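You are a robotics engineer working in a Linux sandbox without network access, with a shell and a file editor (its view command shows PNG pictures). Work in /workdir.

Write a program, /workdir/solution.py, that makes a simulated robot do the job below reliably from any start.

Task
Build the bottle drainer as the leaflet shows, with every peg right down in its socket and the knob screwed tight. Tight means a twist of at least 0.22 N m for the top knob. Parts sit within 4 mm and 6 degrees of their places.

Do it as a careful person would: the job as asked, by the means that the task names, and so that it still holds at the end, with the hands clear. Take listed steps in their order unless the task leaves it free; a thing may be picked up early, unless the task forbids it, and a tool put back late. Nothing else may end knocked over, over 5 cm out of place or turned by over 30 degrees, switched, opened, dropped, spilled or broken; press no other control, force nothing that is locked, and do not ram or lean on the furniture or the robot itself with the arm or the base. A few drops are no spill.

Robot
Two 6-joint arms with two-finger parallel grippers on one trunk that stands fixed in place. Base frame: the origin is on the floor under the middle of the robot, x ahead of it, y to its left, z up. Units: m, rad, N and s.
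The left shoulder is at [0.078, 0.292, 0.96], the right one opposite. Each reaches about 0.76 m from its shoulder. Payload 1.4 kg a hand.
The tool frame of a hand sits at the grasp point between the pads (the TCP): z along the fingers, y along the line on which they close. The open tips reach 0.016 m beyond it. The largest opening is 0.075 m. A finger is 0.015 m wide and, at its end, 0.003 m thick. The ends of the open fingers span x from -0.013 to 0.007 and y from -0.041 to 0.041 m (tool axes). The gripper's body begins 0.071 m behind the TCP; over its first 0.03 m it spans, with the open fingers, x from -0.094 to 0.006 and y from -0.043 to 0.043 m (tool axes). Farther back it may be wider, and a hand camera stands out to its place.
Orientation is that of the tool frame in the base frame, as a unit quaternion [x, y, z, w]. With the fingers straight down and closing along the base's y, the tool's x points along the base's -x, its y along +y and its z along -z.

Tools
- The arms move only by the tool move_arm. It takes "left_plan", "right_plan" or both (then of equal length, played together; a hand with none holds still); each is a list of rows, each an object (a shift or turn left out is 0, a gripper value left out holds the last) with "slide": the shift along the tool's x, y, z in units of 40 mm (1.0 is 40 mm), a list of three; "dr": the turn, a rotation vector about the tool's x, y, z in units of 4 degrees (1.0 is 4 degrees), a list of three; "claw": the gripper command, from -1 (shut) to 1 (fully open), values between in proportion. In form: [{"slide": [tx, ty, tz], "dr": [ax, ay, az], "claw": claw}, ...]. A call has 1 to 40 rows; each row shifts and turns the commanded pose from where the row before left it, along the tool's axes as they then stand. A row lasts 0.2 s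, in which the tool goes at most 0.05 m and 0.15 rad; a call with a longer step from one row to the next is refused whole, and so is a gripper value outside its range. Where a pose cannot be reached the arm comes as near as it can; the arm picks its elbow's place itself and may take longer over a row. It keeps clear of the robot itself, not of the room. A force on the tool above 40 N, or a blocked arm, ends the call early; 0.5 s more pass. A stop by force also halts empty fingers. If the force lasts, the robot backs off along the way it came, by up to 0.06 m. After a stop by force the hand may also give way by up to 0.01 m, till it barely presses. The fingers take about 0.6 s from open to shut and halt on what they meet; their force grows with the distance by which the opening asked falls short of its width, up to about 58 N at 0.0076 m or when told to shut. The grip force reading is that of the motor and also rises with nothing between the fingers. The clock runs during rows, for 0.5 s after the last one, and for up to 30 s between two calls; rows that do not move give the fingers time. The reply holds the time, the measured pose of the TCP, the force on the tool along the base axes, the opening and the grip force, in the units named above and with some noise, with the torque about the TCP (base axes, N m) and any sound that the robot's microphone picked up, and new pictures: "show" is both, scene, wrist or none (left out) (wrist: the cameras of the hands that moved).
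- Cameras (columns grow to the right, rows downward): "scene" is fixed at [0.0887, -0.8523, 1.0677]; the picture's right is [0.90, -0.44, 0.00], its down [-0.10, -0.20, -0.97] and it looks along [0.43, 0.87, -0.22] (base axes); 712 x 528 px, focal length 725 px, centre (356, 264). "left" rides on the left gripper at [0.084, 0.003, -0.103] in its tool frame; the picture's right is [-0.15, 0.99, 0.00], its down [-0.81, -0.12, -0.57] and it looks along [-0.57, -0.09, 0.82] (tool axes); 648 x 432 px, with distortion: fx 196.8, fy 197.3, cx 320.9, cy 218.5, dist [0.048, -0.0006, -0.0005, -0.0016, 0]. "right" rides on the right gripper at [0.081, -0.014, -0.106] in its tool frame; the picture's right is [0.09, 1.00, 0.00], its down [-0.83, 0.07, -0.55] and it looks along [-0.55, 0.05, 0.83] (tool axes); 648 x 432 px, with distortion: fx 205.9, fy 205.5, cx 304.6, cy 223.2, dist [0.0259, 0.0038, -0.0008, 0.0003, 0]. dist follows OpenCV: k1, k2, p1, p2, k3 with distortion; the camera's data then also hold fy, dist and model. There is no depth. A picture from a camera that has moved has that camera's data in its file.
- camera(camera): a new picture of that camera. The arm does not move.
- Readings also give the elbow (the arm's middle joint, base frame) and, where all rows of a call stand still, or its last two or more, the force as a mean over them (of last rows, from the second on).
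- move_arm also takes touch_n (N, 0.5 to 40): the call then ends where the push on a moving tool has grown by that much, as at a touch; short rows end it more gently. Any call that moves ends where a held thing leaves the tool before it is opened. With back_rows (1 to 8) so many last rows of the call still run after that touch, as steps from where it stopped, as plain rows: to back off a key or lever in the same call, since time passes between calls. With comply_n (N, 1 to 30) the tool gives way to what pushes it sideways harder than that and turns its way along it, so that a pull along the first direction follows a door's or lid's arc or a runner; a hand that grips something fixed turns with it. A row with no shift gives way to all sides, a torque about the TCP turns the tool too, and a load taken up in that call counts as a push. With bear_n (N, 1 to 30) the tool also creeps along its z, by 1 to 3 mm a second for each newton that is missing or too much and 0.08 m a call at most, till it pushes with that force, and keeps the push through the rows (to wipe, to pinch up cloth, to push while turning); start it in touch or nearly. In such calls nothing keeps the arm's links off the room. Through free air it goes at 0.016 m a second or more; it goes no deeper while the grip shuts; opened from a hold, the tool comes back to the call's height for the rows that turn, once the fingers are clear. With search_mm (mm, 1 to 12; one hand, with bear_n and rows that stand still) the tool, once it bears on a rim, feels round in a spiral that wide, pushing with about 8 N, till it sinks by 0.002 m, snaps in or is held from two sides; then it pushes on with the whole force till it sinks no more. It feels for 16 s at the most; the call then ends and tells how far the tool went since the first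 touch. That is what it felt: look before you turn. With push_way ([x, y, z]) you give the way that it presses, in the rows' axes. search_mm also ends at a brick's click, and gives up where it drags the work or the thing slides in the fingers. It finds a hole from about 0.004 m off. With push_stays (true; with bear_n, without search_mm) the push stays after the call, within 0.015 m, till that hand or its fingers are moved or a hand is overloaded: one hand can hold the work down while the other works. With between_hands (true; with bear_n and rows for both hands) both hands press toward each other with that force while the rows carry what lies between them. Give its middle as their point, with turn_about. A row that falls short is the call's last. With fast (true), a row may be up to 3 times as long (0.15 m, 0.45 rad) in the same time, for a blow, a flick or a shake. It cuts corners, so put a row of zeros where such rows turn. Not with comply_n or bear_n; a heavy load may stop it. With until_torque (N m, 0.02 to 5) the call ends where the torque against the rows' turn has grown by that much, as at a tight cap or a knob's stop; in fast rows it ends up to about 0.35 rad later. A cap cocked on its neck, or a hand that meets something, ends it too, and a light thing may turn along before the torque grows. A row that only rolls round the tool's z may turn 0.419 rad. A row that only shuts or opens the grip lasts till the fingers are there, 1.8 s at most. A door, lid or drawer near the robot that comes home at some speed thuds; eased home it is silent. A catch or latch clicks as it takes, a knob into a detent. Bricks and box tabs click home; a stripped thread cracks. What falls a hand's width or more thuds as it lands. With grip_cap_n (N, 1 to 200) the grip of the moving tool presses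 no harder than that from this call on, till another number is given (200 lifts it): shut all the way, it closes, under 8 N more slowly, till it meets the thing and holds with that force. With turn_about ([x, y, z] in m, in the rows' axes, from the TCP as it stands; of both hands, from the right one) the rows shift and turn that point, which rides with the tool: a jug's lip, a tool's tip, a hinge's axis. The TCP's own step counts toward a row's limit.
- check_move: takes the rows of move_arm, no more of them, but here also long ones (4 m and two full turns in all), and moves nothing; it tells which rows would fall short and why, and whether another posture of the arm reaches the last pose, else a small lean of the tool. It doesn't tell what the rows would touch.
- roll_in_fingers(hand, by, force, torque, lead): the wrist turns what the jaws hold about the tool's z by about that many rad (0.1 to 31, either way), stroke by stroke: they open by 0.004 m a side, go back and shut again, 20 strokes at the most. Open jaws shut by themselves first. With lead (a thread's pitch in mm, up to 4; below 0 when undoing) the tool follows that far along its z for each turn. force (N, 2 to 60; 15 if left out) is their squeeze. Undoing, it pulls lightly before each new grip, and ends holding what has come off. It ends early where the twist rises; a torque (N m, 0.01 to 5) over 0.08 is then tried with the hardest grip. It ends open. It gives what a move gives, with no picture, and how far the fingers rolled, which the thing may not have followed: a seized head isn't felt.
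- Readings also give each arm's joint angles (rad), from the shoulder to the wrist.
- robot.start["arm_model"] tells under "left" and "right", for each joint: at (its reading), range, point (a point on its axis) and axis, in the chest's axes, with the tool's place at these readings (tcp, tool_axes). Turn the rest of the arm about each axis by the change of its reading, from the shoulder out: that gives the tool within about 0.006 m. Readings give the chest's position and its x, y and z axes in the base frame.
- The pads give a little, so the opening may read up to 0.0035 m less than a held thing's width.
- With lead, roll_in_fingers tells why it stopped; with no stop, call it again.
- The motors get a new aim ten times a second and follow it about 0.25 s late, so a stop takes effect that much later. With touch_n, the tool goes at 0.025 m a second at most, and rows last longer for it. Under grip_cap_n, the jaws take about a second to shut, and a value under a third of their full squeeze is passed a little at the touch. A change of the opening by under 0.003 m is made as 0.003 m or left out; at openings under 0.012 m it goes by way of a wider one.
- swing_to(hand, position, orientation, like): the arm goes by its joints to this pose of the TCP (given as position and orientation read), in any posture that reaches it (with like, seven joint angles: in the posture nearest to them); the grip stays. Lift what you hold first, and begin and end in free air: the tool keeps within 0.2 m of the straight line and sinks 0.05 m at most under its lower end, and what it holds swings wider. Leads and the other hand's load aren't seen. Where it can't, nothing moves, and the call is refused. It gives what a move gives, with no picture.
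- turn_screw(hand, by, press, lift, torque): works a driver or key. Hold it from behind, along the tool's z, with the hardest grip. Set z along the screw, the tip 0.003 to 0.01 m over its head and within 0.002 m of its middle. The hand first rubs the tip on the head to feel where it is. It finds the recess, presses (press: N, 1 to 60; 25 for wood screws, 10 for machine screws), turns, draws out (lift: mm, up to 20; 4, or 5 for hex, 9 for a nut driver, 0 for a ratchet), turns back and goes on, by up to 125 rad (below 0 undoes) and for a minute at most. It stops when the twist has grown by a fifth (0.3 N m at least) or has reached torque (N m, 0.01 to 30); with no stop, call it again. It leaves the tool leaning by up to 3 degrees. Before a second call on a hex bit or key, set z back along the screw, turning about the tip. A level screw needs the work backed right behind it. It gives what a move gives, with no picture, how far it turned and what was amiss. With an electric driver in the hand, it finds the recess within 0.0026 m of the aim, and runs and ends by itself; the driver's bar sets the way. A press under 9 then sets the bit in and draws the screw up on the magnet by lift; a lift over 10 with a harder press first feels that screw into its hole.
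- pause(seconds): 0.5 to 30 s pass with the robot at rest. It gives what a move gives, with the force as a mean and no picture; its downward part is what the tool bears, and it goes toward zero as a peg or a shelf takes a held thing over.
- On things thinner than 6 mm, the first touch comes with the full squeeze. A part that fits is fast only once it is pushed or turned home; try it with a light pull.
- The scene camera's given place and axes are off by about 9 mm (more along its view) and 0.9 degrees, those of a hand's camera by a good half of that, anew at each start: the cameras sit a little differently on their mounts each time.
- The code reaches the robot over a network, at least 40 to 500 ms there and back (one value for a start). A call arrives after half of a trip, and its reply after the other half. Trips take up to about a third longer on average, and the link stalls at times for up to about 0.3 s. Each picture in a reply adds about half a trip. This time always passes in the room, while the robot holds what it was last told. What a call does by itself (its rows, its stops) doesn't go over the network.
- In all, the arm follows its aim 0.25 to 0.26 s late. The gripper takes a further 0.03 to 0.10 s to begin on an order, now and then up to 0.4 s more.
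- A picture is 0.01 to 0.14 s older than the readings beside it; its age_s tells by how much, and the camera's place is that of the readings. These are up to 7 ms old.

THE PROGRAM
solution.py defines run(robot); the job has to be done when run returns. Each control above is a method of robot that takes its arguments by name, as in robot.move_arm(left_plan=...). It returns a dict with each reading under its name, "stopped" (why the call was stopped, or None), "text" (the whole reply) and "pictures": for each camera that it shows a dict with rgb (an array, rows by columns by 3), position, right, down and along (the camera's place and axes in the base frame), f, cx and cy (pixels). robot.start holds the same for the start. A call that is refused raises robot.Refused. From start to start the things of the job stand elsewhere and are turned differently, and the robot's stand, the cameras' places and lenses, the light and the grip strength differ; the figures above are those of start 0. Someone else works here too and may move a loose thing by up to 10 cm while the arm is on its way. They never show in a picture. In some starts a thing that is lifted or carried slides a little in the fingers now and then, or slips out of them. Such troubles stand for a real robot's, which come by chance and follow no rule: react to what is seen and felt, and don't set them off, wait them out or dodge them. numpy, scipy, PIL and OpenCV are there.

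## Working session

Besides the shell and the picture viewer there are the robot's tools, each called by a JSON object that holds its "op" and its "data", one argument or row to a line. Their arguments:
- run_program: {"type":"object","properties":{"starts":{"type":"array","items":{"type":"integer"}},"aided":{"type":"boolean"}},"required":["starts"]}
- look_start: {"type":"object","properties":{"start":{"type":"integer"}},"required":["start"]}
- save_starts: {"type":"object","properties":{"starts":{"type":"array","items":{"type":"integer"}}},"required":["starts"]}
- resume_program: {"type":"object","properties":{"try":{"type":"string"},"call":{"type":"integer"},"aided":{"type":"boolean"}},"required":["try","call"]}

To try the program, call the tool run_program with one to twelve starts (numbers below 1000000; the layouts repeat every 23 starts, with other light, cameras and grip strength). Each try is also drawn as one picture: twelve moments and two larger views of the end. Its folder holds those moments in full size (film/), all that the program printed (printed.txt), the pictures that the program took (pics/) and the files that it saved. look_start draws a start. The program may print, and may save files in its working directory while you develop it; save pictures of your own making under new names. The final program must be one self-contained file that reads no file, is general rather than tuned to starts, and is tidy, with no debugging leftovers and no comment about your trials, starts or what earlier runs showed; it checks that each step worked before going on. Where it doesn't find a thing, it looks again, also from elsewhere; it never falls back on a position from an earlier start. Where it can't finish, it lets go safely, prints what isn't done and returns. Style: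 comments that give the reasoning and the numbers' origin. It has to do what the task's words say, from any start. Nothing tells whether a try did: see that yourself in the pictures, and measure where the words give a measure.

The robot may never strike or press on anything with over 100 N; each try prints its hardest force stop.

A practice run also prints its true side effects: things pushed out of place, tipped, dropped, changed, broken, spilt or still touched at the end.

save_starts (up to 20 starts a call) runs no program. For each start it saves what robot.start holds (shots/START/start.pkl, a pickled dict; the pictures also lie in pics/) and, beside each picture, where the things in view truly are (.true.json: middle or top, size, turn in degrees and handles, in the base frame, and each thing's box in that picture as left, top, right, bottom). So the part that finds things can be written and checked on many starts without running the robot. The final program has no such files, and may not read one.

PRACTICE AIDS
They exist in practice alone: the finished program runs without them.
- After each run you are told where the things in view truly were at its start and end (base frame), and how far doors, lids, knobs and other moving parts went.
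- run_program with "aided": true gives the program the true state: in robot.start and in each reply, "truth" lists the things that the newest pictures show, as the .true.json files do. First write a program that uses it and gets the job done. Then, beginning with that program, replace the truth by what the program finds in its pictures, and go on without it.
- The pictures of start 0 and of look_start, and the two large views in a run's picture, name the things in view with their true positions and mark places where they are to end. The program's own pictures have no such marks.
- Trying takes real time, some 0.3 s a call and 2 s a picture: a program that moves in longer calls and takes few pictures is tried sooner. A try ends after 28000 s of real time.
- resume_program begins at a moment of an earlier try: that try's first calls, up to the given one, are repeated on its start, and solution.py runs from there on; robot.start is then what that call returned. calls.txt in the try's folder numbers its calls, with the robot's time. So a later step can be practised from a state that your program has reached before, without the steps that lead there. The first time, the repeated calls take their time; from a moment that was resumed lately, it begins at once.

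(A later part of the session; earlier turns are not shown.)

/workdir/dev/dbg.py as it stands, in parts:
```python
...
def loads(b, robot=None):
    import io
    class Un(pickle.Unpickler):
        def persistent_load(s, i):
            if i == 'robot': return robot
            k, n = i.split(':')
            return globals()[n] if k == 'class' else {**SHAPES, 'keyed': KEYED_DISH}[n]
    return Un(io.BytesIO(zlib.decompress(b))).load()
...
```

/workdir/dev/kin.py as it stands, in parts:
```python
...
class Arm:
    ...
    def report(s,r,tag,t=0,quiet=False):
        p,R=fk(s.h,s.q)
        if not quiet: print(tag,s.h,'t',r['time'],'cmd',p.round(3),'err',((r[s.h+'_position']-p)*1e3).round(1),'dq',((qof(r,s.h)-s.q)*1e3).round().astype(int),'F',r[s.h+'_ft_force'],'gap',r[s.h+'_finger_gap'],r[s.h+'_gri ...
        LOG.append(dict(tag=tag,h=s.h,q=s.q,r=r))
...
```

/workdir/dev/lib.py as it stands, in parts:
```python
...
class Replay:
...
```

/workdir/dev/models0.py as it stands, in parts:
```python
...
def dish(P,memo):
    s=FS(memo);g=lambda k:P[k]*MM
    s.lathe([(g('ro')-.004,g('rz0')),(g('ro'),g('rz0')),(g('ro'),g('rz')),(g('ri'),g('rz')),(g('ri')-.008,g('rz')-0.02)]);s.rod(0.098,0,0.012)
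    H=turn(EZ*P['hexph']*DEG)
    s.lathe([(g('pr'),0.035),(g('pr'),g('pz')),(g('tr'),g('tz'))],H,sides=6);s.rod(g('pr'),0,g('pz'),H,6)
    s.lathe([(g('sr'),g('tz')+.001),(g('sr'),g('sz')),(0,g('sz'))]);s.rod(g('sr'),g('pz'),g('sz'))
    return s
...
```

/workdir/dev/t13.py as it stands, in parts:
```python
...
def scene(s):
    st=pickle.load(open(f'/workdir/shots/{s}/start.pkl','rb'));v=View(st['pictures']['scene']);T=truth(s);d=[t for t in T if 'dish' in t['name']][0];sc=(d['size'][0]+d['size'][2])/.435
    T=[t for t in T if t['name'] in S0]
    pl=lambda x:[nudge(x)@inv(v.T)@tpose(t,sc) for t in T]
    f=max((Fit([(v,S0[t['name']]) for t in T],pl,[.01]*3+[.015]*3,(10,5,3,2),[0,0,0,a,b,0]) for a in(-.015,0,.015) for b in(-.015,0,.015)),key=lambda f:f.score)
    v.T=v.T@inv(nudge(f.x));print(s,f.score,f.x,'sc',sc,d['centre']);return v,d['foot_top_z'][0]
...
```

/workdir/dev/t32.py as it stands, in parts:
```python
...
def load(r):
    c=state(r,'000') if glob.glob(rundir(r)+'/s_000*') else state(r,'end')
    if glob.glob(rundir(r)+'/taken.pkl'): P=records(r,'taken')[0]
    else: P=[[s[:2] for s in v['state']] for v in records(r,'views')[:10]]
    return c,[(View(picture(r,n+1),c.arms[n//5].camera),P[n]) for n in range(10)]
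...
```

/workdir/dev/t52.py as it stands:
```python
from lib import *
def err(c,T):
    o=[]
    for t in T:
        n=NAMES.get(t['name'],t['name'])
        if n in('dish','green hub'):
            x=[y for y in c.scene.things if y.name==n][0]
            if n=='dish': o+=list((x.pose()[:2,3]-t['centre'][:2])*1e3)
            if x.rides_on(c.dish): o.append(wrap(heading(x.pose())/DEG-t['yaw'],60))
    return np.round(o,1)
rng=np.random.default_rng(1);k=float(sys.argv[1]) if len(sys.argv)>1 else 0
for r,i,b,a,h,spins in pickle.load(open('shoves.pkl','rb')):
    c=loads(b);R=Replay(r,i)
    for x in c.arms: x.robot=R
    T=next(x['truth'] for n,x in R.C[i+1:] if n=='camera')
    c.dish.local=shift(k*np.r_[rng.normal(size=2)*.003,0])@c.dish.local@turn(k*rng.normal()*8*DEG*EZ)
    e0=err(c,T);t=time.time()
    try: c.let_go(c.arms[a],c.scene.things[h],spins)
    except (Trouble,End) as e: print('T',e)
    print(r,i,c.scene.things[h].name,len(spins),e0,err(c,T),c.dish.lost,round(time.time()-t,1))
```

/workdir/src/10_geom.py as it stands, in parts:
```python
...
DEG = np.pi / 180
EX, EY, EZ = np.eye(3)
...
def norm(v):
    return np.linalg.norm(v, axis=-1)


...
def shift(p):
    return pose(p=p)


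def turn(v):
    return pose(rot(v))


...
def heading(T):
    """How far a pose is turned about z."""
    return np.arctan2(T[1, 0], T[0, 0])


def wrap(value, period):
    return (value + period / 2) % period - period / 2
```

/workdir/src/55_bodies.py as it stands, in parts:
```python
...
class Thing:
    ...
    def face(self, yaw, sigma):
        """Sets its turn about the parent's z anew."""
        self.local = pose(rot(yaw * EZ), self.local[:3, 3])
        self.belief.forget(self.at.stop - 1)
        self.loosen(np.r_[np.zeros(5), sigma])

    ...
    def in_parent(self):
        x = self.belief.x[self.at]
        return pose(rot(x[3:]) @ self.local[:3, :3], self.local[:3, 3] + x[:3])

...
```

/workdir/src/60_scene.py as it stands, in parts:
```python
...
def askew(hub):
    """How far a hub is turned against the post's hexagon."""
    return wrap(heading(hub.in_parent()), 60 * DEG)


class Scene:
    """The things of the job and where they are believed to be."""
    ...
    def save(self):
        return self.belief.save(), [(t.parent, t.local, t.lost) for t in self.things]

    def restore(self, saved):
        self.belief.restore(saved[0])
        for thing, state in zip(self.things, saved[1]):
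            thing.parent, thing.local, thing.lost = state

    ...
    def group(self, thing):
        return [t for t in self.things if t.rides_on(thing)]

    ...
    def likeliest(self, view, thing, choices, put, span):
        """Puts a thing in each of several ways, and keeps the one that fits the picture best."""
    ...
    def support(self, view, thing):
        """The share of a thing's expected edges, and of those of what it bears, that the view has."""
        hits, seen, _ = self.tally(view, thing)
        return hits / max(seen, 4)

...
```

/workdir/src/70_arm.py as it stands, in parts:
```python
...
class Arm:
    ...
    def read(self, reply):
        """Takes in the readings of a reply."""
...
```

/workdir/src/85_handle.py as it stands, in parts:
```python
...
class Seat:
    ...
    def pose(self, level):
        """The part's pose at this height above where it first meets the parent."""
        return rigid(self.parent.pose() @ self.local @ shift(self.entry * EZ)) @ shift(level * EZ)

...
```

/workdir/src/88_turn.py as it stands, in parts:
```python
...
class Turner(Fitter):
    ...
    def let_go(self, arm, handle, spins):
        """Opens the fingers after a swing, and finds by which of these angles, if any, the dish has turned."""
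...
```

```bash
cd /workdir/dev; grep -l shoves.pkl *.py; cat t51.py t50.py 2>/dev/null | head -80; grep -h "swing plan" ../runs/037_start*/dbg.txt | head -70
```

```text
t51.py
t52.py
# collects the states just before let_go of all shoves, for offline tests
from lib import *
import os
out=[]
class Got(BaseException): pass
def grab(self,arm,handle,spins):
    if len(spins) and 'shove' in [f.name for f in traceback.extract_stack()]:
        R=arm.robot
        for a in self.arms: a.robot=None
        out.append((r,R.i,dumps(self),self.arms.index(arm),self.scene.things.index(handle),spins))
        for a in self.arms: a.robot=R
    orig(self,arm,handle,spins)
orig=Turner.let_go;Turner.let_go=grab
for d in sorted(glob.glob('/workdir/runs/037*')):
    r=d.split('/')[-1].replace('_start','_')
    S=sorted(int(f.split('_c')[-1][:-4]) for f in glob.glob(d+'/s_*.bin'))
    k=0;need={}
    for l in open(d+'/dbg.txt'):
        k+=l.startswith('done')
        if l.startswith('P') and 'let_go<shove' in l:
            c=int(l.split()[1][1:]);need[max(s for s in S if s<c)]=(k,c)
    for s,(k,last) in need.items():
        c=replay(r,s,last+1);n=len(out)
        try: c.recover();c.steps()[k][1]()
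        except End as e: print(r,s,last,e,len(out)-n,flush=True)
        except Trouble as e: print(r,s,'T',e)
pickle.dump(out,open('shoves.pkl','wb'))
import glob,pickle,numpy as np,re,sys,collections
K=collections.defaultdict(collections.Counter)
for d in sorted(sum((glob.glob('/workdir/runs/'+p+'*') for p in sys.argv[1:]),[])):
    f=open(d+'/calls.pkl','rb');who={}
    for l in open(d+'/dbg.txt'):
        m=re.match(r'P(\d+) c(\d+) t\d+ (\w+) (\S+)',l)
        if m: who[int(m[2])]='<'.join(m[4].split('<')[:2])
    cur=None;i=-1
    try:
        while 1:
            n,x=pickle.load(f);i+=1
            if n!='camera': continue
            T={t['name']:t for t in x.get('truth') or []}
            if 'drip dish' in T:
                v=T['drip dish']['yaw']
                if cur is not None: K[who.get(i)][int(np.clip((v-cur+180)%360-180,-9,9))]+=1
                cur=v
    except EOFError: pass
for k,v in K.items(): print(k,sorted(v.items()))
   swing plan dish 0 [-0.037  0.015  0.   ] right 0.2 1 45
   swing plan dish -120 [-0.005  0.004  0.   ] right 1.9 0.75 50
   swing plan dish -120 [0. 0. 0.] right 2.2 0.75 45
   swing plan knob -120 [0. 0. 0.] right 1.9 1 55
   swing plan knob -120 [ 0.004 -0.016  0.   ] right 2.1 1 55
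   swing plan dish -120 [0. 0. 0.] right 3.6 0.5 60
   swing plan dish -120 [0.003 0.006 0.   ] right 3.6 0.5 60
   swing plan dish -60 [0.005 0.009 0.   ] right 1.0 1 60
   swing plan red hub 0 [-0.04  0.    0.  ] right 0.5 1 50
   swing plan knob -120 [0. 0. 0.] right 2.5 0.75 55
   swing plan knob -120 [0. 0. 0.] right 3.8 0.75 50
   swing plan knob -120 [0. 0. 0.] right 3.0 0.75 60
   swing plan dish -120 [0. 0. 0.] left 2.0 0.75 45
   swing plan knob -120 [0. 0. 0.] left 2.1 0.75 50
   swing plan knob -120 [ 0.001 -0.001 -0.   ] left 2.7 0.75 45
   swing plan knob -60 [ 0.008 -0.005 -0.   ] left 1.1 1 40
   swing plan dish -90 [0. 0. 0.] right 2.9 1 70
   swing plan red hub 0 [-0.028  0.028  0.   ] left 0.4 1 50
   swing plan knob -120 [0. 0. 0.] left 2.2 0.75 50
   swing plan knob -120 [-0.009 -0.01   0.   ] left 2.7 0.75 50
   swing plan knob -120 [ 0.006 -0.    -0.   ] left 2.9 0.75 50
   swing plan dish 0 [-0.037  0.015  0.   ] right 0.2 1 45
   swing plan dish -120 [-0.003  0.002  0.   ] right 1.9 0.75 50
   swing plan red hub 0 [-0.037  0.015  0.   ] right 0.4 1 50
   swing plan knob -120 [0. 0. 0.] right 2.4 0.75 50
   swing plan knob -120 [ 0.003 -0.021  0.   ] right 2.5 0.75 50
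   swing plan knob -90 [ 0.007 -0.003  0.   ] right 1.3 1 45
   swing plan dish -120 [0. 0. 0.] left 2.3 0.75 60
   swing plan dish 0 [ 0.   -0.04  0.  ] left 0.1 1 45
   swing plan knob -120 [0. 0. 0.] right 1.5 1 45
   swing plan knob -120 [ 0.002 -0.014  0.   ] right 1.8 1 45
   swing plan knob -120 [ 0.003 -0.001  0.   ] right 1.8 1 45
   swing plan dish 0 [-0.06  0.    0.  ] right 0.2 1 40
   swing plan dish -120 [-0.002 -0.     0.   ] right 1.9 0.75 45
   swing plan knob -120 [0. 0. 0.] right 2.0 1 50
   swing plan knob -90 [0. 0. 0.] right 1.3 1 40
   swing plan dish -120 [0. 0. 0.] right 1.8 1 55
   swing plan dish -90 [0. 0. 0.] right 1.6 0.75 45
   swing plan red hub 0 [-0.014  0.014  0.   ] right 0.4 1 50
   swing plan knob -120 [0. 0. 0.] right 2.1 1 55
   swing plan knob -120 [0. 0. 0.] right 2.4 1 55
   swing plan dish -120 [0. 0. 0.] right 3.6 0.5 60
   swing plan dish -120 [0.002 0.009 0.   ] right 3.6 0.5 60
   swing plan dish -60 [0.001 0.011 0.   ] right 1.1 1 60
   swing plan red hub 0 [-0.02  0.    0.  ] right 0.5 1 50
   swing plan knob -120 [0. 0. 0.] right 2.9 0.75 60
   swing plan knob -120 [0. 0. 0.] right 4.2 0.5 55
   swing plan knob -120 [-0.001 -0.002  0.   ] right 4.2 0.5 55
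   swing plan knob -90 [-0.003 -0.002  0.   ] right 2.8 0.75 55
   swing plan dish -90 [0. 0. 0.] right 2.7 1 70
   swing plan knob -120 [0. 0. 0.] left 2.9 0.75 65
   swing plan knob -120 [ 0.006  0.    -0.   ] right 3.4 0.75 60
```

```bash
cd /workdir/dev; cat > t53.py <<'E'
from lib import *
exec(open('t52.py').read().split('rng=')[0].split('\n',1)[1])
rng=np.random.default_rng(int(sys.argv[2]));k=float(sys.argv[1])
for r,i,b,a,h,spins in pickle.load(open('shoves.pkl','rb')):
    c=loads(b);R=Replay(r,i)
    if c.scene.things[h].name!='dish' and len(sys.argv)>3: continue
    for x in c.arms: x.robot=R
    T=next(x['truth'] for n,x in R.C[i+1:] if n=='camera')
    c.dish.local=shift(k*np.r_[rng.normal(size=2)*.003,0])@c.dish.local@turn(-k*(abs(rng.normal())*12-2)*DEG*EZ)
    e0=err(c,T);t=time.time();V=[]
    o=c.look
    c.look=lambda arm,view=None:V.append(o(arm,view))
    try: c.let_go(c.arms[a],c.scene.things[h],np.arange(0,91,10)*DEG)
    except (Trouble,End) as e: print('T',e)
    rep=V[0].report.get(c.scene.green,(0,1,0))
    print(r,i,c.scene.things[h].name,len(c.scene.group(c.scene.green))-1,e0,err(c,T),c.dish.lost,round(rep[0]/max(rep[1],1),2),round(rep[1]),round(c.scene.support(V[0],c.scene.green),2),round(askew(c.scene.green)/DEG),round(time.time()-t,1),flush=True)
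E
export OMP_NUM_THREADS=1; (python t53.py 1.5 1 d > o1.txt 2>&1 &) ; python t53.py 1.5 2 d > o2.txt 2>&1; sleep 5; grep -h ^037 o1.txt o2.txt
```

```text
037_104 36 dish 0 [-0.4  8.8 -3.3] [-0.2  1.5 -0.8] False 0.64 296 0.64 -2 0.4
037_104 198 dish 4 [  6.   -2.8 -25.4 -24.5] [-0.5 -0.8  0.   0.4] False 0.73 212 0.79 -1 1.3
037_109 208 dish 4 [-5.2  1.2 -4.1 -2.4] [-0.2 -2.2  0.1  0.3] False 0.63 231 0.69 -2 1.0
037_113 149 dish 3 [-2.   0.2 -8.1 -6.8] [-2.8 -1.6 -1.1 -0.4] False 0.7 143 0.76 0 1.0
037_113 194 dish 4 [-7.  -1.1 -6.5 -3.9] [-2.7 -2.  -1.1 -0.6] False 0.7 147 0.77 -2 0.9
037_113 239 dish 5 [-1.4 -1.9 -2.6 -0.3] [-3.2 -3.1 -1.1 -0.1] False 0.7 146 0.76 -2 1.0
037_115 187 dish 4 [-4.   0.7  3.6  4. ] [-0.  -0.8 -0.4 -0.2] False 0.62 295 0.72 -1 1.1
037_117 225 dish 5 [  3.   -0.4 -24.7 -24.7] [ 0.5 -1.2 -1.2 -0.7] False 0.77 12 0.8 0 1.2
037_12 36 dish 0 [-13.9  -4.9  -1. ] [-0.6  1.2 -0.7] False 0.68 290 0.68 -2 0.4
037_12 198 dish 4 [ 6.9 -3.8 -6.7 -6.1] [-0.6  1.5 -0.6 -0.4] False 0.69 184 0.75 -6 1.0
037_120 185 dish 4 [10.8 -2.2 -3.8 -4. ] [ 0.3 -1.2  0.5  2.2] False 0.49 16 0.39 1 0.9
037_120 262 dish 6 [ 9.5  1.8 -8.8 -8.8] [ 0.6 -1.  -0.1 -0.6] False 0.71 112 0.86 -1 1.1
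037_41 37 dish 0 [-3.1 -4.8  0.1] [-1.8  2.6  0.5] False 0.44 65 0.44 -11 0.6
037_41 226 dish 5 [-1.5 -4.8 -9.6 -6.1] [-1.5  1.2 -0.4 -0. ] False 0.51 287 0.67 -4 1.2
037_47 231 dish 5 [  8.3 -11.7 -22.2 -21.1] [ 0.5 -0.1 -0.2  0.3] False 0.74 140 0.81 -1 1.3
037_55 215 dish 5 [-0.5 -1.4 -6.2 -4.5] [-0.  -1.5 -0.1 -0.1] False 0.63 226 0.76 -3 1.2
037_67 151 dish 3 [-0.2  5.7 -2.8 -1.5] [-2.8  0.2  0.4  1.2] False 0.72 21 0.63 -1 1.3
037_67 198 dish 4 [-8.   2.8 -5.6 -3. ] [-3.  -1.7 -1.4  0.3] False 0.71 9 0.72 -2 1.3
037_67 245 dish 5 [  0.4  -6.1 -13.6  -9.6] [-2.6 -2.6 -2.   0.3] False 0.6 22 0.76 -4 1.2
037_71 223 dish 5 [  6.5 -12.   -6.   -8. ] [ 9.2 -1.  -1.6  0.8] False 0.0 1 0.42 1 1.5
037_104 36 dish 0 [-1.1  2.7 -4.8] [-0.2  1.5 -0.8] False 0.64 296 0.64 -2 0.6
037_104 198 dish 4 [ 0.9  1.2 22.  22.9] [-0.5 -0.7  0.1  0.4] False 0.73 212 0.79 -1 1.2
037_109 208 dish 4 [-4.3  2.  -2.6 -0.9] [-0.2 -2.3 -0.2  0.3] False 0.63 231 0.69 -1 1.4
037_113 149 dish 3 [-5.8  4.4 -3.8 -2.6] [-2.8 -1.5 -1.  -0.4] False 0.7 141 0.76 0 1.2
037_113 194 dish 4 [-5.2 -3.9 -6.1 -3.4] [-2.7 -2.  -1.1 -0.6] False 0.7 147 0.77 -2 0.9
037_113 239 dish 5 [-4.5  0.4 -8.3 -6. ] [-3.3 -3.2 -1.3 -0.2] False 0.7 146 0.76 -2 1.1
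037_115 187 dish 4 [  0.1  -2.1 -11.4 -11. ] [-0.  -1.  -0.8 -0.2] False 0.62 295 0.72 0 1.2
037_117 225 dish 5 [  5.1  -4.8 -14.  -14. ] [ 0.6 -1.1 -1.2 -0.8] False 0.75 12 0.78 0 1.0
037_12 36 dish 0 [-6.2  7.1 25.1] [-0.6  1.1 -0.7] False 0.68 290 0.68 -2 0.4
037_12 198 dish 4 [  1.4 -12.5 -29.9 -29.3] [-0.6  1.6 -0.5 -0.4] False 0.69 184 0.75 -6 1.0
037_120 185 dish 4 [  5.1   3.3 -16.4 -16.6] [ 0.4 -0.2  0.3 -0.3] False 0.79 14 0.84 -2 1.1
037_120 262 dish 6 [ 3.5 -0.2 -1.9 -2. ] [ 0.6 -0.9  0.1 -0.6] False 0.72 112 0.86 -2 1.5
037_41 37 dish 0 [ -1.5   6.5 -17.2] [-1.8  2.5  0.4] False 0.44 65 0.44 -12 0.8
037_41 226 dish 5 [ -3.9   1.8 -29.7 -26.2] [-1.5  1.3 -0.4 -0. ] False 0.51 287 0.67 -4 1.3
037_47 231 dish 5 [  5.2 -12.3  29.4 -29.5] [ 0.4 -0.2 -0.3  0.1] False 0.74 140 0.83 -1 1.2
037_55 215 dish 5 [  3.5  -2.6 -21.  -19.2] [-0.1 -1.6 -0.2 -0.1] False 0.63 226 0.76 -3 1.2
037_67 151 dish 3 [-11.3   6.8 -15.6 -14.3] [-3.1  0.2 -2.   0.2] False 0.77 20 0.74 0 0.9
037_67 198 dish 4 [-10.7   0.2 -18.4 -15.9] [-3.  -1.8 -1.5  0.3] False 0.7 9 0.72 -2 1.0
037_67 245 dish 5 [-3.1  3.2 20.1 24.1] [-2.6 -2.5 -1.9  0.3] False 0.6 22 0.76 -4 0.9
037_71 223 dish 5 [  7.8  -7.6 -14.2 -16.2] [ 0.9 -1.1 -1.4 -0.6] False 0.0 1 0.76 0 1.1
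```

```bash
cd /workdir/dev; python - <<'E'
s=open('t53.py').read()
s=s.replace("    c.dish.local=shift(k*","    y0=heading(c.dish.pose())\n    c.dish.local=shift(k*").replace("c.dish.lost,","c.dish.lost,'dy',round(wrap(heading(c.dish.pose())-y0,2*np.pi)/DEG),")
open('t53.py','w').write(s)
E
export OMP_NUM_THREADS=1; (python t53.py 1.5 3 > o1.txt 2>&1 &) ; python t53.py 1.5 4 > o2.txt 2>&1; sleep 10; grep -h ^037 o1.txt o2.txt | cut -c1-120
```

```text
037_104 36 dish 0 [ 7.2 -6.4 -4.9] [-0.2  1.5 -0.8] False dy -1 0.64 296 0.64 -2 0.6
037_104 198 dish 4 [  9.3  -8.9 -21.3 -20.4] [-0.4 -0.7  0.1  0.4] False dy 21 0.73 212 0.79 -1 1.2
037_109 208 dish 4 [-11.9  -2.5 -13.1 -11.4] [-0.3 -2.3 -0.2  0.3] False dy 0 0.63 231 0.69 -1 1.2
037_109 632 knob 6 [12.9  1.4 -8.5 -6. ] [-0.3  0.2 -1.7  0.4] False dy 3 0.0 1 0.93 2 2.0
037_113 149 dish 3 [ -4.6  -3.  -17.2 -16. ] [-2.8 -1.6 -1.  -0.4] False dy 0 0.7 143 0.76 0 0.9
037_113 194 dish 4 [-5.4  1.8 -2.2  0.5] [-2.7 -1.9 -1.  -0.6] False dy 0 0.7 147 0.77 -2 0.9
037_113 239 dish 5 [ 0.2 -3.   2.2  4.5] [-3.2 -3.1 -1.  -0.1] False dy -1 0.7 147 0.76 -2 1.1
037_113 329 red hub 6 [ 3.8  3.  -6.6 -6.9] [-3.  -1.8 -1.2 -0.4] False dy 59 0.64 177 0.8 -1 1.9
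037_113 662 knob 6 [-3.5 -2.  27.6 27.5] [-3.  -2.8 -3.5 -0.2] False dy -3 0.66 67 0.79 0 2.0
037_113 709 knob 6 [ -4.5  -5.9 -15.5 -16.2] [-3.2 -2.5  1.6 -0.2] False dy 2 0.0 1 0.78 -4 1.9
037_115 187 dish 4 [ -4.5   0.6 -12.2 -11.8] [-0.1 -1.  -1.1 -0.2] False dy -2 0.62 295 0.72 0 1.1
037_115 691 knob 6 [  3.7   0.2 -14.3 -11.9] [ 1.2  1.5 -0.9  0.1] False dy 4 0.64 156 0.76 1 2.2
037_115 740 knob 6 [-10.8   5.9 -16.7 -15.8] [1.7 1.1 0.1 0.1] False dy 3 0.59 196 0.71 0 2.3
037_117 225 dish 5 [ -3.3  -5.  -19.2 -19.2] [ 0.5 -1.2 -1.1 -0.7] False dy 8 0.77 12 0.8 0 0.9
037_117 318 red hub 6 [-2.7 -1.5  1.6  2.3] [-0.7  0.8 -0.2  0.3] False dy 1 0.61 112 0.76 1 1.5
037_117 656 knob 6 [  1.8   9.6 -15.1 -14.7] [ 0.7  1.4  0.8 -0.5] False dy 5 0.54 24 0.81 -1 2.2
037_117 713 knob 6 [ 1.6  7.5 -1.1 -2.2] [-0.2  0.5  0.9  0.3] False dy 1 0.45 9 0.81 -1 1.8
037_12 36 dish 0 [-5.8  6.2 -8.3] [-0.6  1.1 -0.8] False dy 0 0.68 290 0.68 -2 0.4
037_12 198 dish 4 [ 7.8 -8.3 -7.  -6.3] [-0.6  1.6 -0.4 -0.4] False dy 5 0.69 185 0.75 -6 1.0
037_12 333 red hub 6 [-14.3   7.8  -5.7  -6.4] [-1.9  2.3 -2.2 -0.2] False dy 58 0.66 127 0.76 3 1.6
037_12 701 knob 6 [ -6.6  -2.1 -18.  -17.4] [ 0.1  0.1 -0.3 -0.5] False dy 3 0.52 17 0.88 1 1.9
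037_12 720 knob 6 [  3.  -11.7 -17.6 -15.4] [-0.2 -0.1 -0.7  0.7] False dy 3 0.68 40 0.87 1 2.2
037_120 185 dish 4 [ 4.5  8.  24.1 23.9] [ 0.4 -0.2  0.3 -0.3] False dy 0 0.79 14 0.84 -2 1.1
037_120 262 dish 6 [-2.   0.3 -7.8 -7.9] [ 0.6 -0.8  0.2 -0.6] False dy 0 0.71 112 0.86 -2 1.5
037_120 619 knob 6 [ 6.8 -5.3 -5.6 -6.6] [ 1.6 -0.6  1.4 -0.7] False dy 4 0.45 7 0.84 -3 2.1
037_120 672 knob 6 [-4.2  6.8  0.6  0.2] [ 1.8 -0.   2.7 -0.1] False dy 5 0.62 3 0.89 -4 2.3
037_41 37 dish 0 [ -2.4  -5.1 -27.1] [-1.8  2.6  0.5] False dy 0 0.44 65 0.44 -11 0.6
037_41 226 dish 5 [  1.4   4.1 -17.8 -14.3] [-1.5  1.3 -0.3 -0. ] False dy 0 0.51 287 0.67 -4 1.3
037_41 654 knob 6 [  1.3  -3.2 -15.5 -12.5] [ 1.2 -0.4 -3.6 -0. ] False dy 1 0.52 203 0.63 2 2.5
037_47 231 dish 5 [ 5.1 -1.3 13.3 14.4] [ 0.4 -0.1 -0.1  0.1] False dy 23 0.74 141 0.83 -1 1.5
037_55 215 dish 5 [-3.6 -3.  -1.2  0.6] [-0.  -1.5 -0.1 -0.1] False dy 0 0.63 226 0.76 -3 1.2
037_55 310 red hub 6 [  1.9  -5.8 -28.7 -28.6] [ 0.9 -2.7  1.7  0.5] False dy 2 0.76 113 0.85 -2 1.9
037_55 626 knob 6 [  0.2   6.4  -9.2 -11.9] [ 1.3 -0.9 12.6 13.1] False dy 11 0.0 1 0.25 -1 1.9
037_67 151 dish 3 [-1.9  0.2 -2.3 -1. ] [-3.   0.2 -1.9  0.2] False dy -2 0.78 19 0.75 0 0.9
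037_67 198 dish 4 [ -5.4   3.2 -10.9  -8.3] [-2.9 -1.7 -1.3  0.3] False dy -2 0.71 9 0.72 -2 1.0
037_67 245 dish 5 [-2.9 -1.8 -6.9 -2.9] [-2.6 -2.5 -1.8  0.3] False dy -2 0.6 22 0.76 -4 1.0
037_67 343 red hub 6 [ -4.1   9.  -24.1 -23.3] [-4.8 -3.  -0.7  0.4] False dy -1 0.59 35 0.84 -1 1.6
037_67 672 knob 6 [  2.9 -14.4  -3.6  -4.2] [-3.2 -4.9 -1.2 -1. ] False dy -1 0.0 1 0.8 -1 1.7
037_67 716 knob 6 [-6.5 -2.5 23.5 29.1] [-3.3 -3.1 -1.1  1.3] False dy -3 0.0 1 0.79 0 1.8
037_67 733 knob 6 [  1.4  -0.2 -23.1 -19.7] [-3.8 -1.4 -4.8  1.7] False dy -2 0.0 1 0.81 4 1.8
037_71 223 dish 5 [  2.2 -10.   -1.1  -3.1] [ 0.9 -1.1 -1.5 -0.5] False dy 2 0.0 1 0.77 0 0.9
037_71 646 knob 6 [ 5.7  4.1 -4.2 -4.6] [ 1.  -1.7  7.   8.9] False dy 11 0.0 1 0.26 3 1.5
037_104 36 dish 0 [ -4.9   4.3 -27.3] [-0.2  1.5 -0.9] False dy -1 0.64 296 0.64 -2 0.4
037_104 198 dish 4 [ 14.8 -14.3 -17.5 -16.6] [ 0.1 -0.7  0.1  0.7] False dy 81 0.61 209 0.5 0 1.5
037_109 208 dish 4 [ -5.6  -0.8 -26.5 -24.8] [-0.3 -2.4 -0.3  0.3] False dy 0 0.63 231 0.69 -1 1.1
037_109 632 knob 6 [ -1.    1.4  29.5 -28.1] [-0.4  0.1 -2.1  0.4] False dy 3 0.0 1 0.93 3 2.0
037_113 149 dish 3 [ -1.9   2.3 -25.1 -23.9] [-2.8 -1.5 -1.  -0.4] False dy 0 0.7 142 0.76 0 0.9
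037_113 194 dish 4 [  6.5  -9.  -17.7 -15.1] [-2.7 -2.1 -1.1 -0.6] False dy 0 0.7 147 0.77 -1 1.0
037_113 239 dish 5 [-5.6 -6.1 -9.1 -6.9] [-3.3 -3.2 -1.3 -0.2] False dy -1 0.7 146 0.76 -2 1.1
037_113 329 red hub 6 [-6.2  2.2  0.5  0.2] [-3.  -1.8 -1.6 -0.4] False dy 59 0.64 177 0.8 -1 1.8
037_113 662 knob 6 [  4.  -12.6   2.4   2.3] [-3.  -2.8  0.6 -0.1] False dy 1 0.66 69 0.79 -4 2.3
037_113 709 knob 6 [-7.3 -1.4 24.4 23.7] [-3.2 -2.5  1.6 -0.2] False dy 2 0.0 1 0.78 -4 1.9
037_115 187 dish 4 [ -2.    2.8 -23.  -22.6] [-0.1 -1.  -1.1 -0.2] False dy -2 0.62 295 0.72 0 1.1
037_115 691 knob 6 [  5.6   0.6 -20.4 -17.9] [ 1.1  1.3 -6.1  0. ] False dy -1 0.64 155 0.76 6 2.1
037_115 740 knob 6 [  6.2  -3.1 -13.8 -12.9] [ 1.7  1.  -4.1  0.1] False dy -2 0.59 197 0.71 4 2.3
037_117 225 dish 5 [  3.3  -2.9 -21.9 -21.9] [ 0.6 -1.1 -1.2 -0.8] False dy 8 0.75 12 0.78 0 1.0
037_117 318 red hub 6 [ -3.9   0.6 -12.3 -11.6] [-0.7  0.8  0.5  0.3] False dy 1 0.61 113 0.75 0 1.5
037_117 656 knob 6 [-0.6  2.2 -4.  -3.7] [ 0.6  1.4  1.1 -0.5] False dy 6 0.54 24 0.81 -2 1.8
037_117 713 knob 6 [10.   0.2 -2.6 -3.7] [-0.2  0.5  3.1  0.3] False dy 4 0.44 9 0.82 -3 2.6
037_12 36 dish 0 [ 0.4 -0.7 -4.5] [-0.7  1.1 -0.8] False dy 60 0.68 290 0.68 -2 0.4
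037_12 198 dish 4 [  8.9  -1.3 -26.5 -25.9] [-0.6  1.4 -0.7 -0.4] False dy 5 0.69 184 0.75 -6 1.0
037_12 333 red hub 6 [ 3.1  3.1  0.1 -0.6] [-1.3  2.3  0.3 -0.3] False dy 0 0.68 124 0.79 0 1.5
037_12 701 knob 6 [  4.6   0.6 -19.8 -19.1] [ 0.2  0.1 -3.1 -0.5] False dy 1 0.52 17 0.88 4 1.9
037_12 720 knob 6 [ 0.4 -2.6 -6.9 -4.6] [-0.2 -0.1 -3.1  0.7] False dy 1 0.68 41 0.87 4 2.2
037_120 185 dish 4 [ -3.2   8.2 -11.  -11.2] [ 0.5 -0.1  0.5 -0.1] False dy 1 0.86 13 0.84 -2 0.8
037_120 262 dish 6 [-5.4  8.1  0.7  0.6] [ 0.6 -0.9  0.  -0.6] False dy 0 0.71 112 0.86 -2 1.1
037_120 619 knob 6 [-5.7  8.4 -5.1 -6.1] [ 1.5 -0.5 -0.5 -0.7] False dy 2 0.45 7 0.84 -1 1.8
037_120 672 knob 6 [ 5.3 -3.3 -3.5 -3.9] [ 1.8 -0.1  1.7 -0.1] False dy 4 0.62 3 0.89 -3 2.0
037_41 37 dish 0 [ -8.4  -6.  -14.4] [-1.9  2.4  0.1] False dy 60 0.44 65 0.44 -12 0.6
037_41 226 dish 5 [-2.3  4.3 19.  22.6] [-1.5  1.3 -0.5 -0. ] False dy 0 0.51 287 0.67 -4 1.6
037_41 654 knob 6 [ -4.9   4.2 -12.   -9. ] [ 1.2 -0.4 -5.2 -0. ] False dy -1 0.52 204 0.63 3 2.4
037_47 231 dish 5 [  8.  -14.1  12.9  14. ] [ 0.8 -0.2 -0.2  0.1] False dy 23 0.64 135 0.55 -1 1.4
037_55 215 dish 5 [-4.4 -6.9  2.8  4.5] [ 0.  -1.5 -0.1 -0.1] False dy 0 0.63 226 0.76 -3 1.1
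037_55 310 red hub 6 [-3.9  5.5 -0.3 -0.2] [ 0.7 -2.6 -1.1  0.3] False dy 59 0.76 113 0.8 0 1.5
037_55 626 knob 6 [ 1.   6.1 -4.9 -7.6] [ 1.5 -0.9  3.7  0.3] False dy 2 0.0 1 0.84 -4 1.7
037_67 151 dish 3 [-3.   1.3  0.8  2.1] [-3.   0.3  0.5  0.2] False dy 1 0.79 19 0.75 -2 1.0
037_67 198 dish 4 [ 0.5  3.  -3.1 -0.6] [-2.9 -1.7 -1.4  0.3] False dy -2 0.7 9 0.72 -2 1.1
037_67 245 dish 5 [ 0.1 -3.7 -6.4 -2.3] [-2.5 -2.5 -1.7  0.3] False dy -2 0.6 22 0.76 -4 0.9
037_67 343 red hub 6 [-11.4   3.6   1.3   2. ] [-4.9 -3.3 -1.3  0.6] False dy 59 0.58 35 0.83 0 1.2
037_67 672 knob 6 [-3.  -2.5  2.4  1.8] [-3.3 -4.8  0.4 -1. ] False dy 1 0.0 1 0.8 -2 1.8
037_67 716 knob 6 [-4.9  0.4  2.5  8. ] [-3.3 -3.1 -1.4  1.3] False dy -3 0.0 1 0.79 1 1.8
037_67 733 knob 6 [ -8.   -3.   29.6 -27. ] [-3.9 -1.3 -1.1  1.7] False dy 2 0.0 1 0.81 1 1.9
037_71 223 dish 5 [14.  -7.1 -1.2 -3.2] [  2.7  -1.8  -2.1 -22.8] False dy 61 0.0 1 0.16 -22 1.5
037_71 646 knob 6 [12.9  4.6 -2.7 -3.1] [ 1.1 -1.7 -0.7 -0.6] False dy 3 0.0 1 0.74 1 1.8
```

```bash
cd /workdir/dev; grep -E "^037|likeliest" o1.txt | cut -c1-110 | head -90
```

```text
037_104 36 dish 0 [ 7.2 -6.4 -4.9] [-0.2  1.5 -0.8] False dy -1 0.64 296 0.64 -2 0.6
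037_104 198 dish 4 [  9.3  -8.9 -21.3 -20.4] [-0.4 -0.7  0.1  0.4] False dy 21 0.73 212 0.79 -1 1.2
037_109 208 dish 4 [-11.9  -2.5 -13.1 -11.4] [-0.3 -2.3 -0.2  0.3] False dy 0 0.63 231 0.69 -1 1.2
037_109 632 knob 6 [12.9  1.4 -8.5 -6. ] [-0.3  0.2 -1.7  0.4] False dy 3 0.0 1 0.93 2 2.0
037_113 149 dish 3 [ -4.6  -3.  -17.2 -16. ] [-2.8 -1.6 -1.  -0.4] False dy 0 0.7 143 0.76 0 0.9
037_113 194 dish 4 [-5.4  1.8 -2.2  0.5] [-2.7 -1.9 -1.  -0.6] False dy 0 0.7 147 0.77 -2 0.9
037_113 239 dish 5 [ 0.2 -3.   2.2  4.5] [-3.2 -3.1 -1.  -0.1] False dy -1 0.7 147 0.76 -2 1.1
037_113 329 red hub 6 [ 3.8  3.  -6.6 -6.9] [-3.  -1.8 -1.2 -0.4] False dy 59 0.64 177 0.8 -1 1.9
037_113 662 knob 6 [-3.5 -2.  27.6 27.5] [-3.  -2.8 -3.5 -0.2] False dy -3 0.66 67 0.79 0 2.0
037_113 709 knob 6 [ -4.5  -5.9 -15.5 -16.2] [-3.2 -2.5  1.6 -0.2] False dy 2 0.0 1 0.78 -4 1.9
037_115 187 dish 4 [ -4.5   0.6 -12.2 -11.8] [-0.1 -1.  -1.1 -0.2] False dy -2 0.62 295 0.72 0 1.1
037_115 691 knob 6 [  3.7   0.2 -14.3 -11.9] [ 1.2  1.5 -0.9  0.1] False dy 4 0.64 156 0.76 1 2.2
037_115 740 knob 6 [-10.8   5.9 -16.7 -15.8] [1.7 1.1 0.1 0.1] False dy 3 0.59 196 0.71 0 2.3
037_117 225 dish 5 [ -3.3  -5.  -19.2 -19.2] [ 0.5 -1.2 -1.1 -0.7] False dy 8 0.77 12 0.8 0 0.9
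037_117 318 red hub 6 [-2.7 -1.5  1.6  2.3] [-0.7  0.8 -0.2  0.3] False dy 1 0.61 112 0.76 1 1.5
037_117 656 knob 6 [  1.8   9.6 -15.1 -14.7] [ 0.7  1.4  0.8 -0.5] False dy 5 0.54 24 0.81 -1 2.2
037_117 713 knob 6 [ 1.6  7.5 -1.1 -2.2] [-0.2  0.5  0.9  0.3] False dy 1 0.45 9 0.81 -1 1.8
037_12 36 dish 0 [-5.8  6.2 -8.3] [-0.6  1.1 -0.8] False dy 0 0.68 290 0.68 -2 0.4
037_12 198 dish 4 [ 7.8 -8.3 -7.  -6.3] [-0.6  1.6 -0.4 -0.4] False dy 5 0.69 185 0.75 -6 1.0
037_12 333 red hub 6 [-14.3   7.8  -5.7  -6.4] [-1.9  2.3 -2.2 -0.2] False dy 58 0.66 127 0.76 3 1.6
037_12 701 knob 6 [ -6.6  -2.1 -18.  -17.4] [ 0.1  0.1 -0.3 -0.5] False dy 3 0.52 17 0.88 1 1.9
037_12 720 knob 6 [  3.  -11.7 -17.6 -15.4] [-0.2 -0.1 -0.7  0.7] False dy 3 0.68 40 0.87 1 2.2
037_120 185 dish 4 [ 4.5  8.  24.1 23.9] [ 0.4 -0.2  0.3 -0.3] False dy 0 0.79 14 0.84 -2 1.1
037_120 262 dish 6 [-2.   0.3 -7.8 -7.9] [ 0.6 -0.8  0.2 -0.6] False dy 0 0.71 112 0.86 -2 1.5
037_120 619 knob 6 [ 6.8 -5.3 -5.6 -6.6] [ 1.6 -0.6  1.4 -0.7] False dy 4 0.45 7 0.84 -3 2.1
037_120 672 knob 6 [-4.2  6.8  0.6  0.2] [ 1.8 -0.   2.7 -0.1] False dy 5 0.62 3 0.89 -4 2.3
037_41 37 dish 0 [ -2.4  -5.1 -27.1] [-1.8  2.6  0.5] False dy 0 0.44 65 0.44 -11 0.6
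037_41 226 dish 5 [  1.4   4.1 -17.8 -14.3] [-1.5  1.3 -0.3 -0. ] False dy 0 0.51 287 0.67 -4 1.3
037_41 654 knob 6 [  1.3  -3.2 -15.5 -12.5] [ 1.2 -0.4 -3.6 -0. ] False dy 1 0.52 203 0.63 2 2.5
037_47 231 dish 5 [ 5.1 -1.3 13.3 14.4] [ 0.4 -0.1 -0.1  0.1] False dy 23 0.74 141 0.83 -1 1.5
037_55 215 dish 5 [-3.6 -3.  -1.2  0.6] [-0.  -1.5 -0.1 -0.1] False dy 0 0.63 226 0.76 -3 1.2
037_55 310 red hub 6 [  1.9  -5.8 -28.7 -28.6] [ 0.9 -2.7  1.7  0.5] False dy 2 0.76 113 0.85 -2 1.9
037_55 626 knob 6 [  0.2   6.4  -9.2 -11.9] [ 1.3 -0.9 12.6 13.1] False dy 11 0.0 1 0.25 -1 1.9
037_67 151 dish 3 [-1.9  0.2 -2.3 -1. ] [-3.   0.2 -1.9  0.2] False dy -2 0.78 19 0.75 0 0.9
037_67 198 dish 4 [ -5.4   3.2 -10.9  -8.3] [-2.9 -1.7 -1.3  0.3] False dy -2 0.71 9 0.72 -2 1.0
037_67 245 dish 5 [-2.9 -1.8 -6.9 -2.9] [-2.6 -2.5 -1.8  0.3] False dy -2 0.6 22 0.76 -4 1.0
037_67 343 red hub 6 [ -4.1   9.  -24.1 -23.3] [-4.8 -3.  -0.7  0.4] False dy -1 0.59 35 0.84 -1 1.6
037_67 672 knob 6 [  2.9 -14.4  -3.6  -4.2] [-3.2 -4.9 -1.2 -1. ] False dy -1 0.0 1 0.8 -1 1.7
037_67 716 knob 6 [-6.5 -2.5 23.5 29.1] [-3.3 -3.1 -1.1  1.3] False dy -3 0.0 1 0.79 0 1.8
037_67 733 knob 6 [  1.4  -0.2 -23.1 -19.7] [-3.8 -1.4 -4.8  1.7] False dy -2 0.0 1 0.81 4 1.8
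037_71 223 dish 5 [  2.2 -10.   -1.1  -3.1] [ 0.9 -1.1 -1.5 -0.5] False dy 2 0.0 1 0.77 0 0.9
037_71 646 knob 6 [ 5.7  4.1 -4.2 -4.6] [ 1.  -1.7  7.   8.9] False dy 11 0.0 1 0.26 3 1.5
```

```bash
cd /workdir/dev; cat ed.py; grep -n "def face" -A14 ../src/55_bodies.py; cat ../src/40_view.py | sed -n 120,218p
```

```text
import glob
def edit(n,*pairs):
    p=glob.glob(f'/workdir/src/{n}*.py')[0] if n[0].isdigit() else '/workdir/dev/'+n;s=open(p).read()
    for a,b in zip(pairs[::2],pairs[1::2]):
        if isinstance(a,tuple):
            i=s.index(a[0]);j=s.index(a[1],i+1) if a[1] else len(s);s=s[:i]+b+s[j:]
        else:
            assert s.count(a)==1,(s.count(a),a);s=s.replace(a,b)
    open(p,'w').write(s)
74:    def face(self, yaw, sigma):
75-        """Sets its turn about the parent's z anew."""
76-        self.local = pose(rot(yaw * EZ), self.local[:3, 3])
77-        self.belief.forget(self.at.stop - 1)
78-        self.loosen(np.r_[np.zeros(5), sigma])
79-
80-    def pass_to(self, parent):
81-        """Gives it a new parent where it is, keeping what is known of its pose."""
82-        T, before = self.pose(), self.motion()
83-        self.parent, self.local = parent, rigid(inv(parent.pose()) @ T)
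84-        self.belief.x[self.at] = 0
85-        after = self.motion()
86-        own, after[:, self.at] = after[:6, self.at].copy(), 0
87-        A, P = np.linalg.solve(own, (before - after)[:6]), self.belief.P
88-        P[self.at] = A @ P
            self.whole[k] = weight[facing].sum()
            i = np.flatnonzero(facing & (X[:, 2] > 0.02) & view.inside(px))
            # Its own solids are shrunk, or they would hide the points that lie on them.
            i = i[~hidden(X[i], merge({**solids, body: body.shape.placed(T, -0.4 * MM)}.values()))]
            normal = unit(step[i] @ [[0, 1], [-1, 0]])
            outward = view.project(X[i] + MM * out[i] @ T[:3, :3].T) - px[i]
            normal *= np.where((normal * outward).sum(1) < 0, -1, 1)[:, None]
            columns.append((X[i], px[i], normal, weight[i], tag[i] == DARK, np.full(len(i), k)))
        X, self.px, self.normal, self.weight, self.dark, self.owner = map(np.concatenate, zip(*columns))
        # Each body has seven unknowns: a twist about the camera, and how far blur swells its outline.
        n = len(X)
        by_shift = np.concatenate([np.tile(view.f * np.eye(2), (n, 1, 1)),
                                   (view.centre - self.px)[..., None]], axis=2) / X[:, 2, None, None]
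        flow = np.zeros((n, 2, len(bodies), 7))
        flow[np.arange(n), :, self.owner] = np.concatenate(
            [by_shift, np.cross(X[:, None], by_shift), self.normal[..., None]], axis=2)
        self.flow = flow.reshape(n, 2, 7 * len(bodies))
        self.across = np.einsum('nij,ni->nj', self.flow, self.normal)
        self.seen = self.total(1)

    def total(self, values):
        return np.bincount(self.owner, self.weight * values, len(self.whole))


class Fit:
    """Corrects the belief until the bodies' edges lie on the picture's (a robust Kalman update).

    Afterwards seen tells how much edge each body should show and hits how much of it is there.
    """

    NOISE = 0.7     # pixels; wider than the scatter of an edge, since neighbours err together
    SLOP = np.r_[mm(0.15, 0.15, 0.3), 0.0006, 0.0006, 0.0006, 0.25]     # errors shared by a whole body

    def __init__(self, belief, view, bodies, hiders, span=35):
        prior, slop = belief.x.copy(), np.tile(self.SLOP, len(bodies)) ** 2
        self.hits, own = np.zeros(len(bodies)), np.zeros(len(slop))
        for reach in (None, 5, 3, 2):
            line = Outline(view, bodies, hiders)
            if line.seen.sum() < 3:
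                belief.x = prior
                break
            H = self.coupling(view.camera, bodies)
            S = H @ belief.P @ H.T + np.diag(slop)
            if reach is None:
                belief.x = prior + belief.P @ H.T @ np.linalg.solve(S, self.scan(view, line, S, span))
                continue
            offsets, clarity = view.edges_near(line.px, line.normal, line.dark, reach)
            mean, twists = H @ (prior - belief.x), own
            for spread in np.array([0.6, 0.5, 0.4, 0.35, 0.35]) * reach:
                found, trust = self.match(offsets, clarity, line.across @ twists, spread)
                JW = line.across.T * line.weight * trust / max(self.NOISE, 0.5 * spread) ** 2
                information = JW @ line.across
                gain = inv(np.eye(len(S)) + information @ S)
                pull = gain @ (JW @ (found - line.across @ mean))
                twists = mean + S @ pull
            belief.x, own = prior + belief.P @ H.T @ pull, slop * pull
        else:
            P = belief.P - belief.P @ H.T @ gain @ information @ H @ belief.P
            belief.P = (P + P.T) / 2
            self.hits = line.total(self.match(offsets, clarity, line.across @ twists, 0.8)[1])
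        self.seen, self.whole = line.seen, line.whole
        self.score = self.hits.sum() / max(self.seen.sum(), 4)

    @staticmethod
    def coupling(camera, bodies):
        """How each body's twist about the camera depends on the belief."""
        T = camera.pose()
        # A change of scale about the camera itself doesn't show, so only its shift is left.
        A = np.vstack([np.c_[adjoint(inv(T)), np.r_[T[:3, 3] @ T[:3, :3], 0, 0, 0]], np.zeros(7)])
        motion = camera.motion()
        return np.vstack([A @ (body.motion() - motion) for body in bodies])

    @staticmethod
    def match(offsets, clarity, expected, spread):
        """For each point, the offset of the likeliest edge and how far it is trusted."""
        trust = clarity * np.exp(-0.5 * ((offsets - expected[:, None]) / spread) ** 2)
        best = np.arange(len(trust)), trust.argmax(1)
        return offsets[best], trust[best]

    @staticmethod
    def scan(view, line, S, span):
        """Tries a grid over the least certain ways in which the outline can move; gives the best twists."""
        i = np.searchsorted(np.cumsum(line.weight), (np.arange(200) + 0.5) / 200 * line.weight.sum())
        root = np.linalg.cholesky(S)
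        modes = root @ np.linalg.svd(line.across[i] @ root, full_matrices=False)[2][:4].T
        flow = line.flow[i] @ modes
        sigma = np.percentile(np.abs(line.across[i] @ modes), 85, axis=0) + 1e-6
        step = 2.0
        while np.prod(1 + 2 * (np.minimum(3 * sigma, span) // step)) > 9000:
            step += 0.5
        grid = np.array(list(itertools.product(*(np.arange(-k, k + 1) for k in np.minimum(3 * sigma, span) // step))))
        grid *= step / sigma
        if len(grid) == 1:
            return np.zeros(len(S))
        px = line.px[i] + (grid @ flow.reshape(-1, 4).T).reshape(len(grid), -1, 2)
        score = view.agreement(px, line.normal[i], 0.6 * step).mean(1) - 0.002 * norm(grid) ** 2
        return modes @ grid[score.argmax()]
```

```bash
cd /workdir/dev; cat > t54.py <<'E'
from lib import *
exec(open('t52.py').read().split('rng=')[0].split('\n',1)[1])
var=sys.argv[1];k=1.7
def two(self, view, spins):
    dish,before=self.dish,self.save()
    yaw=heading(dish.in_parent());moved=np.zeros(3)
    for _ in range(2):
        self.restore(before)
        here=dish.pose()[:3,3]
        dish.local=shift(moved*[1,1,0])@dish.local
        fit=self.likeliest(view,dish,spins,lambda spin:dish.face(yaw+spin,5*DEG),15)
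        moved=dish.pose()[:3,3]-here
    return fit
if 't' in var: Scene.find_spin=two
bad=0;n=0
for seed in range(4):
  rng=np.random.default_rng(seed)
  for r,i,b,a,h,spins in pickle.load(open('shoves.pkl','rb')):
    c=loads(b);R=Replay(r,i)
    N=len(c.scene.group(c.scene.green))-1+len(c.scene.group(c.scene.red))-1
    if N==0 or c.scene.things[h].name=='red hub': continue
    for x in c.arms: x.robot=R
    T=next(x['truth'] for n,x in R.C[i+1:] if n=='camera')
    y0=heading(c.dish.pose())
    c.dish.local=shift(k*np.r_[rng.normal(size=2)*.003,0])@c.dish.local@turn(-k*(abs(rng.normal())*12-2)*DEG*EZ)
    e0=err(c,T);V=[]
    o=c.look
    c.look=lambda arm,view=None:V.append(o(arm,view))
    try: c.let_go(c.arms[a],c.scene.things[h],np.arange(0,91,5 if '5' in var else 10)*DEG)
    except (Trouble,End) as e: print('T',e)
    e=err(c,T);dy=round(wrap(heading(c.dish.pose())-y0,2*np.pi)/DEG);n+=1
    if abs(e[3])>4 or norm(e[:2])>7 or (dy>40 and N%6):
        bad+=1;print(r,i,c.scene.things[h].name,N,e0,e,c.dish.lost,dy,round(c.scene.support(V[0],c.scene.green),2),round(c.scene.support(V[0],c.dish),2),flush=True)
print(var,bad,n)
E
export OMP_NUM_THREADS=1; (timeout 560 python t54.py t > o1.txt 2>&1 &) ; timeout 560 python t54.py 5 > o2.txt 2>&1; sleep 10; cat o1.txt o2.txt
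```

```text
037_67 151 dish 3 [-2.6 11.9 -0.5  0.8] [-2.8 -0.1 -2.4 -3.1] False 58 0.3 0.57
037_117 225 dish 5 [ 14.7  -3.  -19.7 -19.7] [ 1.7 -1.  -1.6 -0.4] False 68 0.54 0.64
037_71 646 knob 10 [  4.5  -8.5 -17.8 -18.2] [ 1.1 -1.8 -4.9 -7.1] False -1 0.15 0.74
037_71 646 knob 10 [ -1.4 -13.1  -5.6  -6. ] [ 1.  -2.  -1.5 -0.8] False 62 0.74 0.62
037_117 656 knob 10 [-12.4   8.5 -20.8 -20.5] [ 0.5  1.9 -4.8 -7. ] False 0 0.18 0.6
037_120 619 knob 10 [-13.1   3.6  -8.8  -9.8] [  1.5  -0.5  -8.7 -12.2] False -7 0.16 0.57
037_67 733 knob 11 [ -1.  -11.3  25.4  28.8] [ -3.6  -1.5 -11.1  -9. ] False -8 0.24 0.68
5 7 136
```

```bash
cd /workdir/dev; pgrep -af t54; echo --; cat o1.txt; echo --; cat o2.txt
```

```text
--
t 0 136
--
037_67 151 dish 3 [-2.6 11.9 -0.5  0.8] [-2.8 -0.1 -2.4 -3.1] False 58 0.3 0.57
037_117 225 dish 5 [ 14.7  -3.  -19.7 -19.7] [ 1.7 -1.  -1.6 -0.4] False 68 0.54 0.64
037_71 646 knob 10 [  4.5  -8.5 -17.8 -18.2] [ 1.1 -1.8 -4.9 -7.1] False -1 0.15 0.74
037_71 646 knob 10 [ -1.4 -13.1  -5.6  -6. ] [ 1.  -2.  -1.5 -0.8] False 62 0.74 0.62
037_117 656 knob 10 [-12.4   8.5 -20.8 -20.5] [ 0.5  1.9 -4.8 -7. ] False 0 0.18 0.6
037_120 619 knob 10 [-13.1   3.6  -8.8  -9.8] [  1.5  -0.5  -8.7 -12.2] False -7 0.16 0.57
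037_67 733 knob 11 [ -1.  -11.3  25.4  28.8] [ -3.6  -1.5 -11.1  -9. ] False -8 0.24 0.68
5 7 136
```

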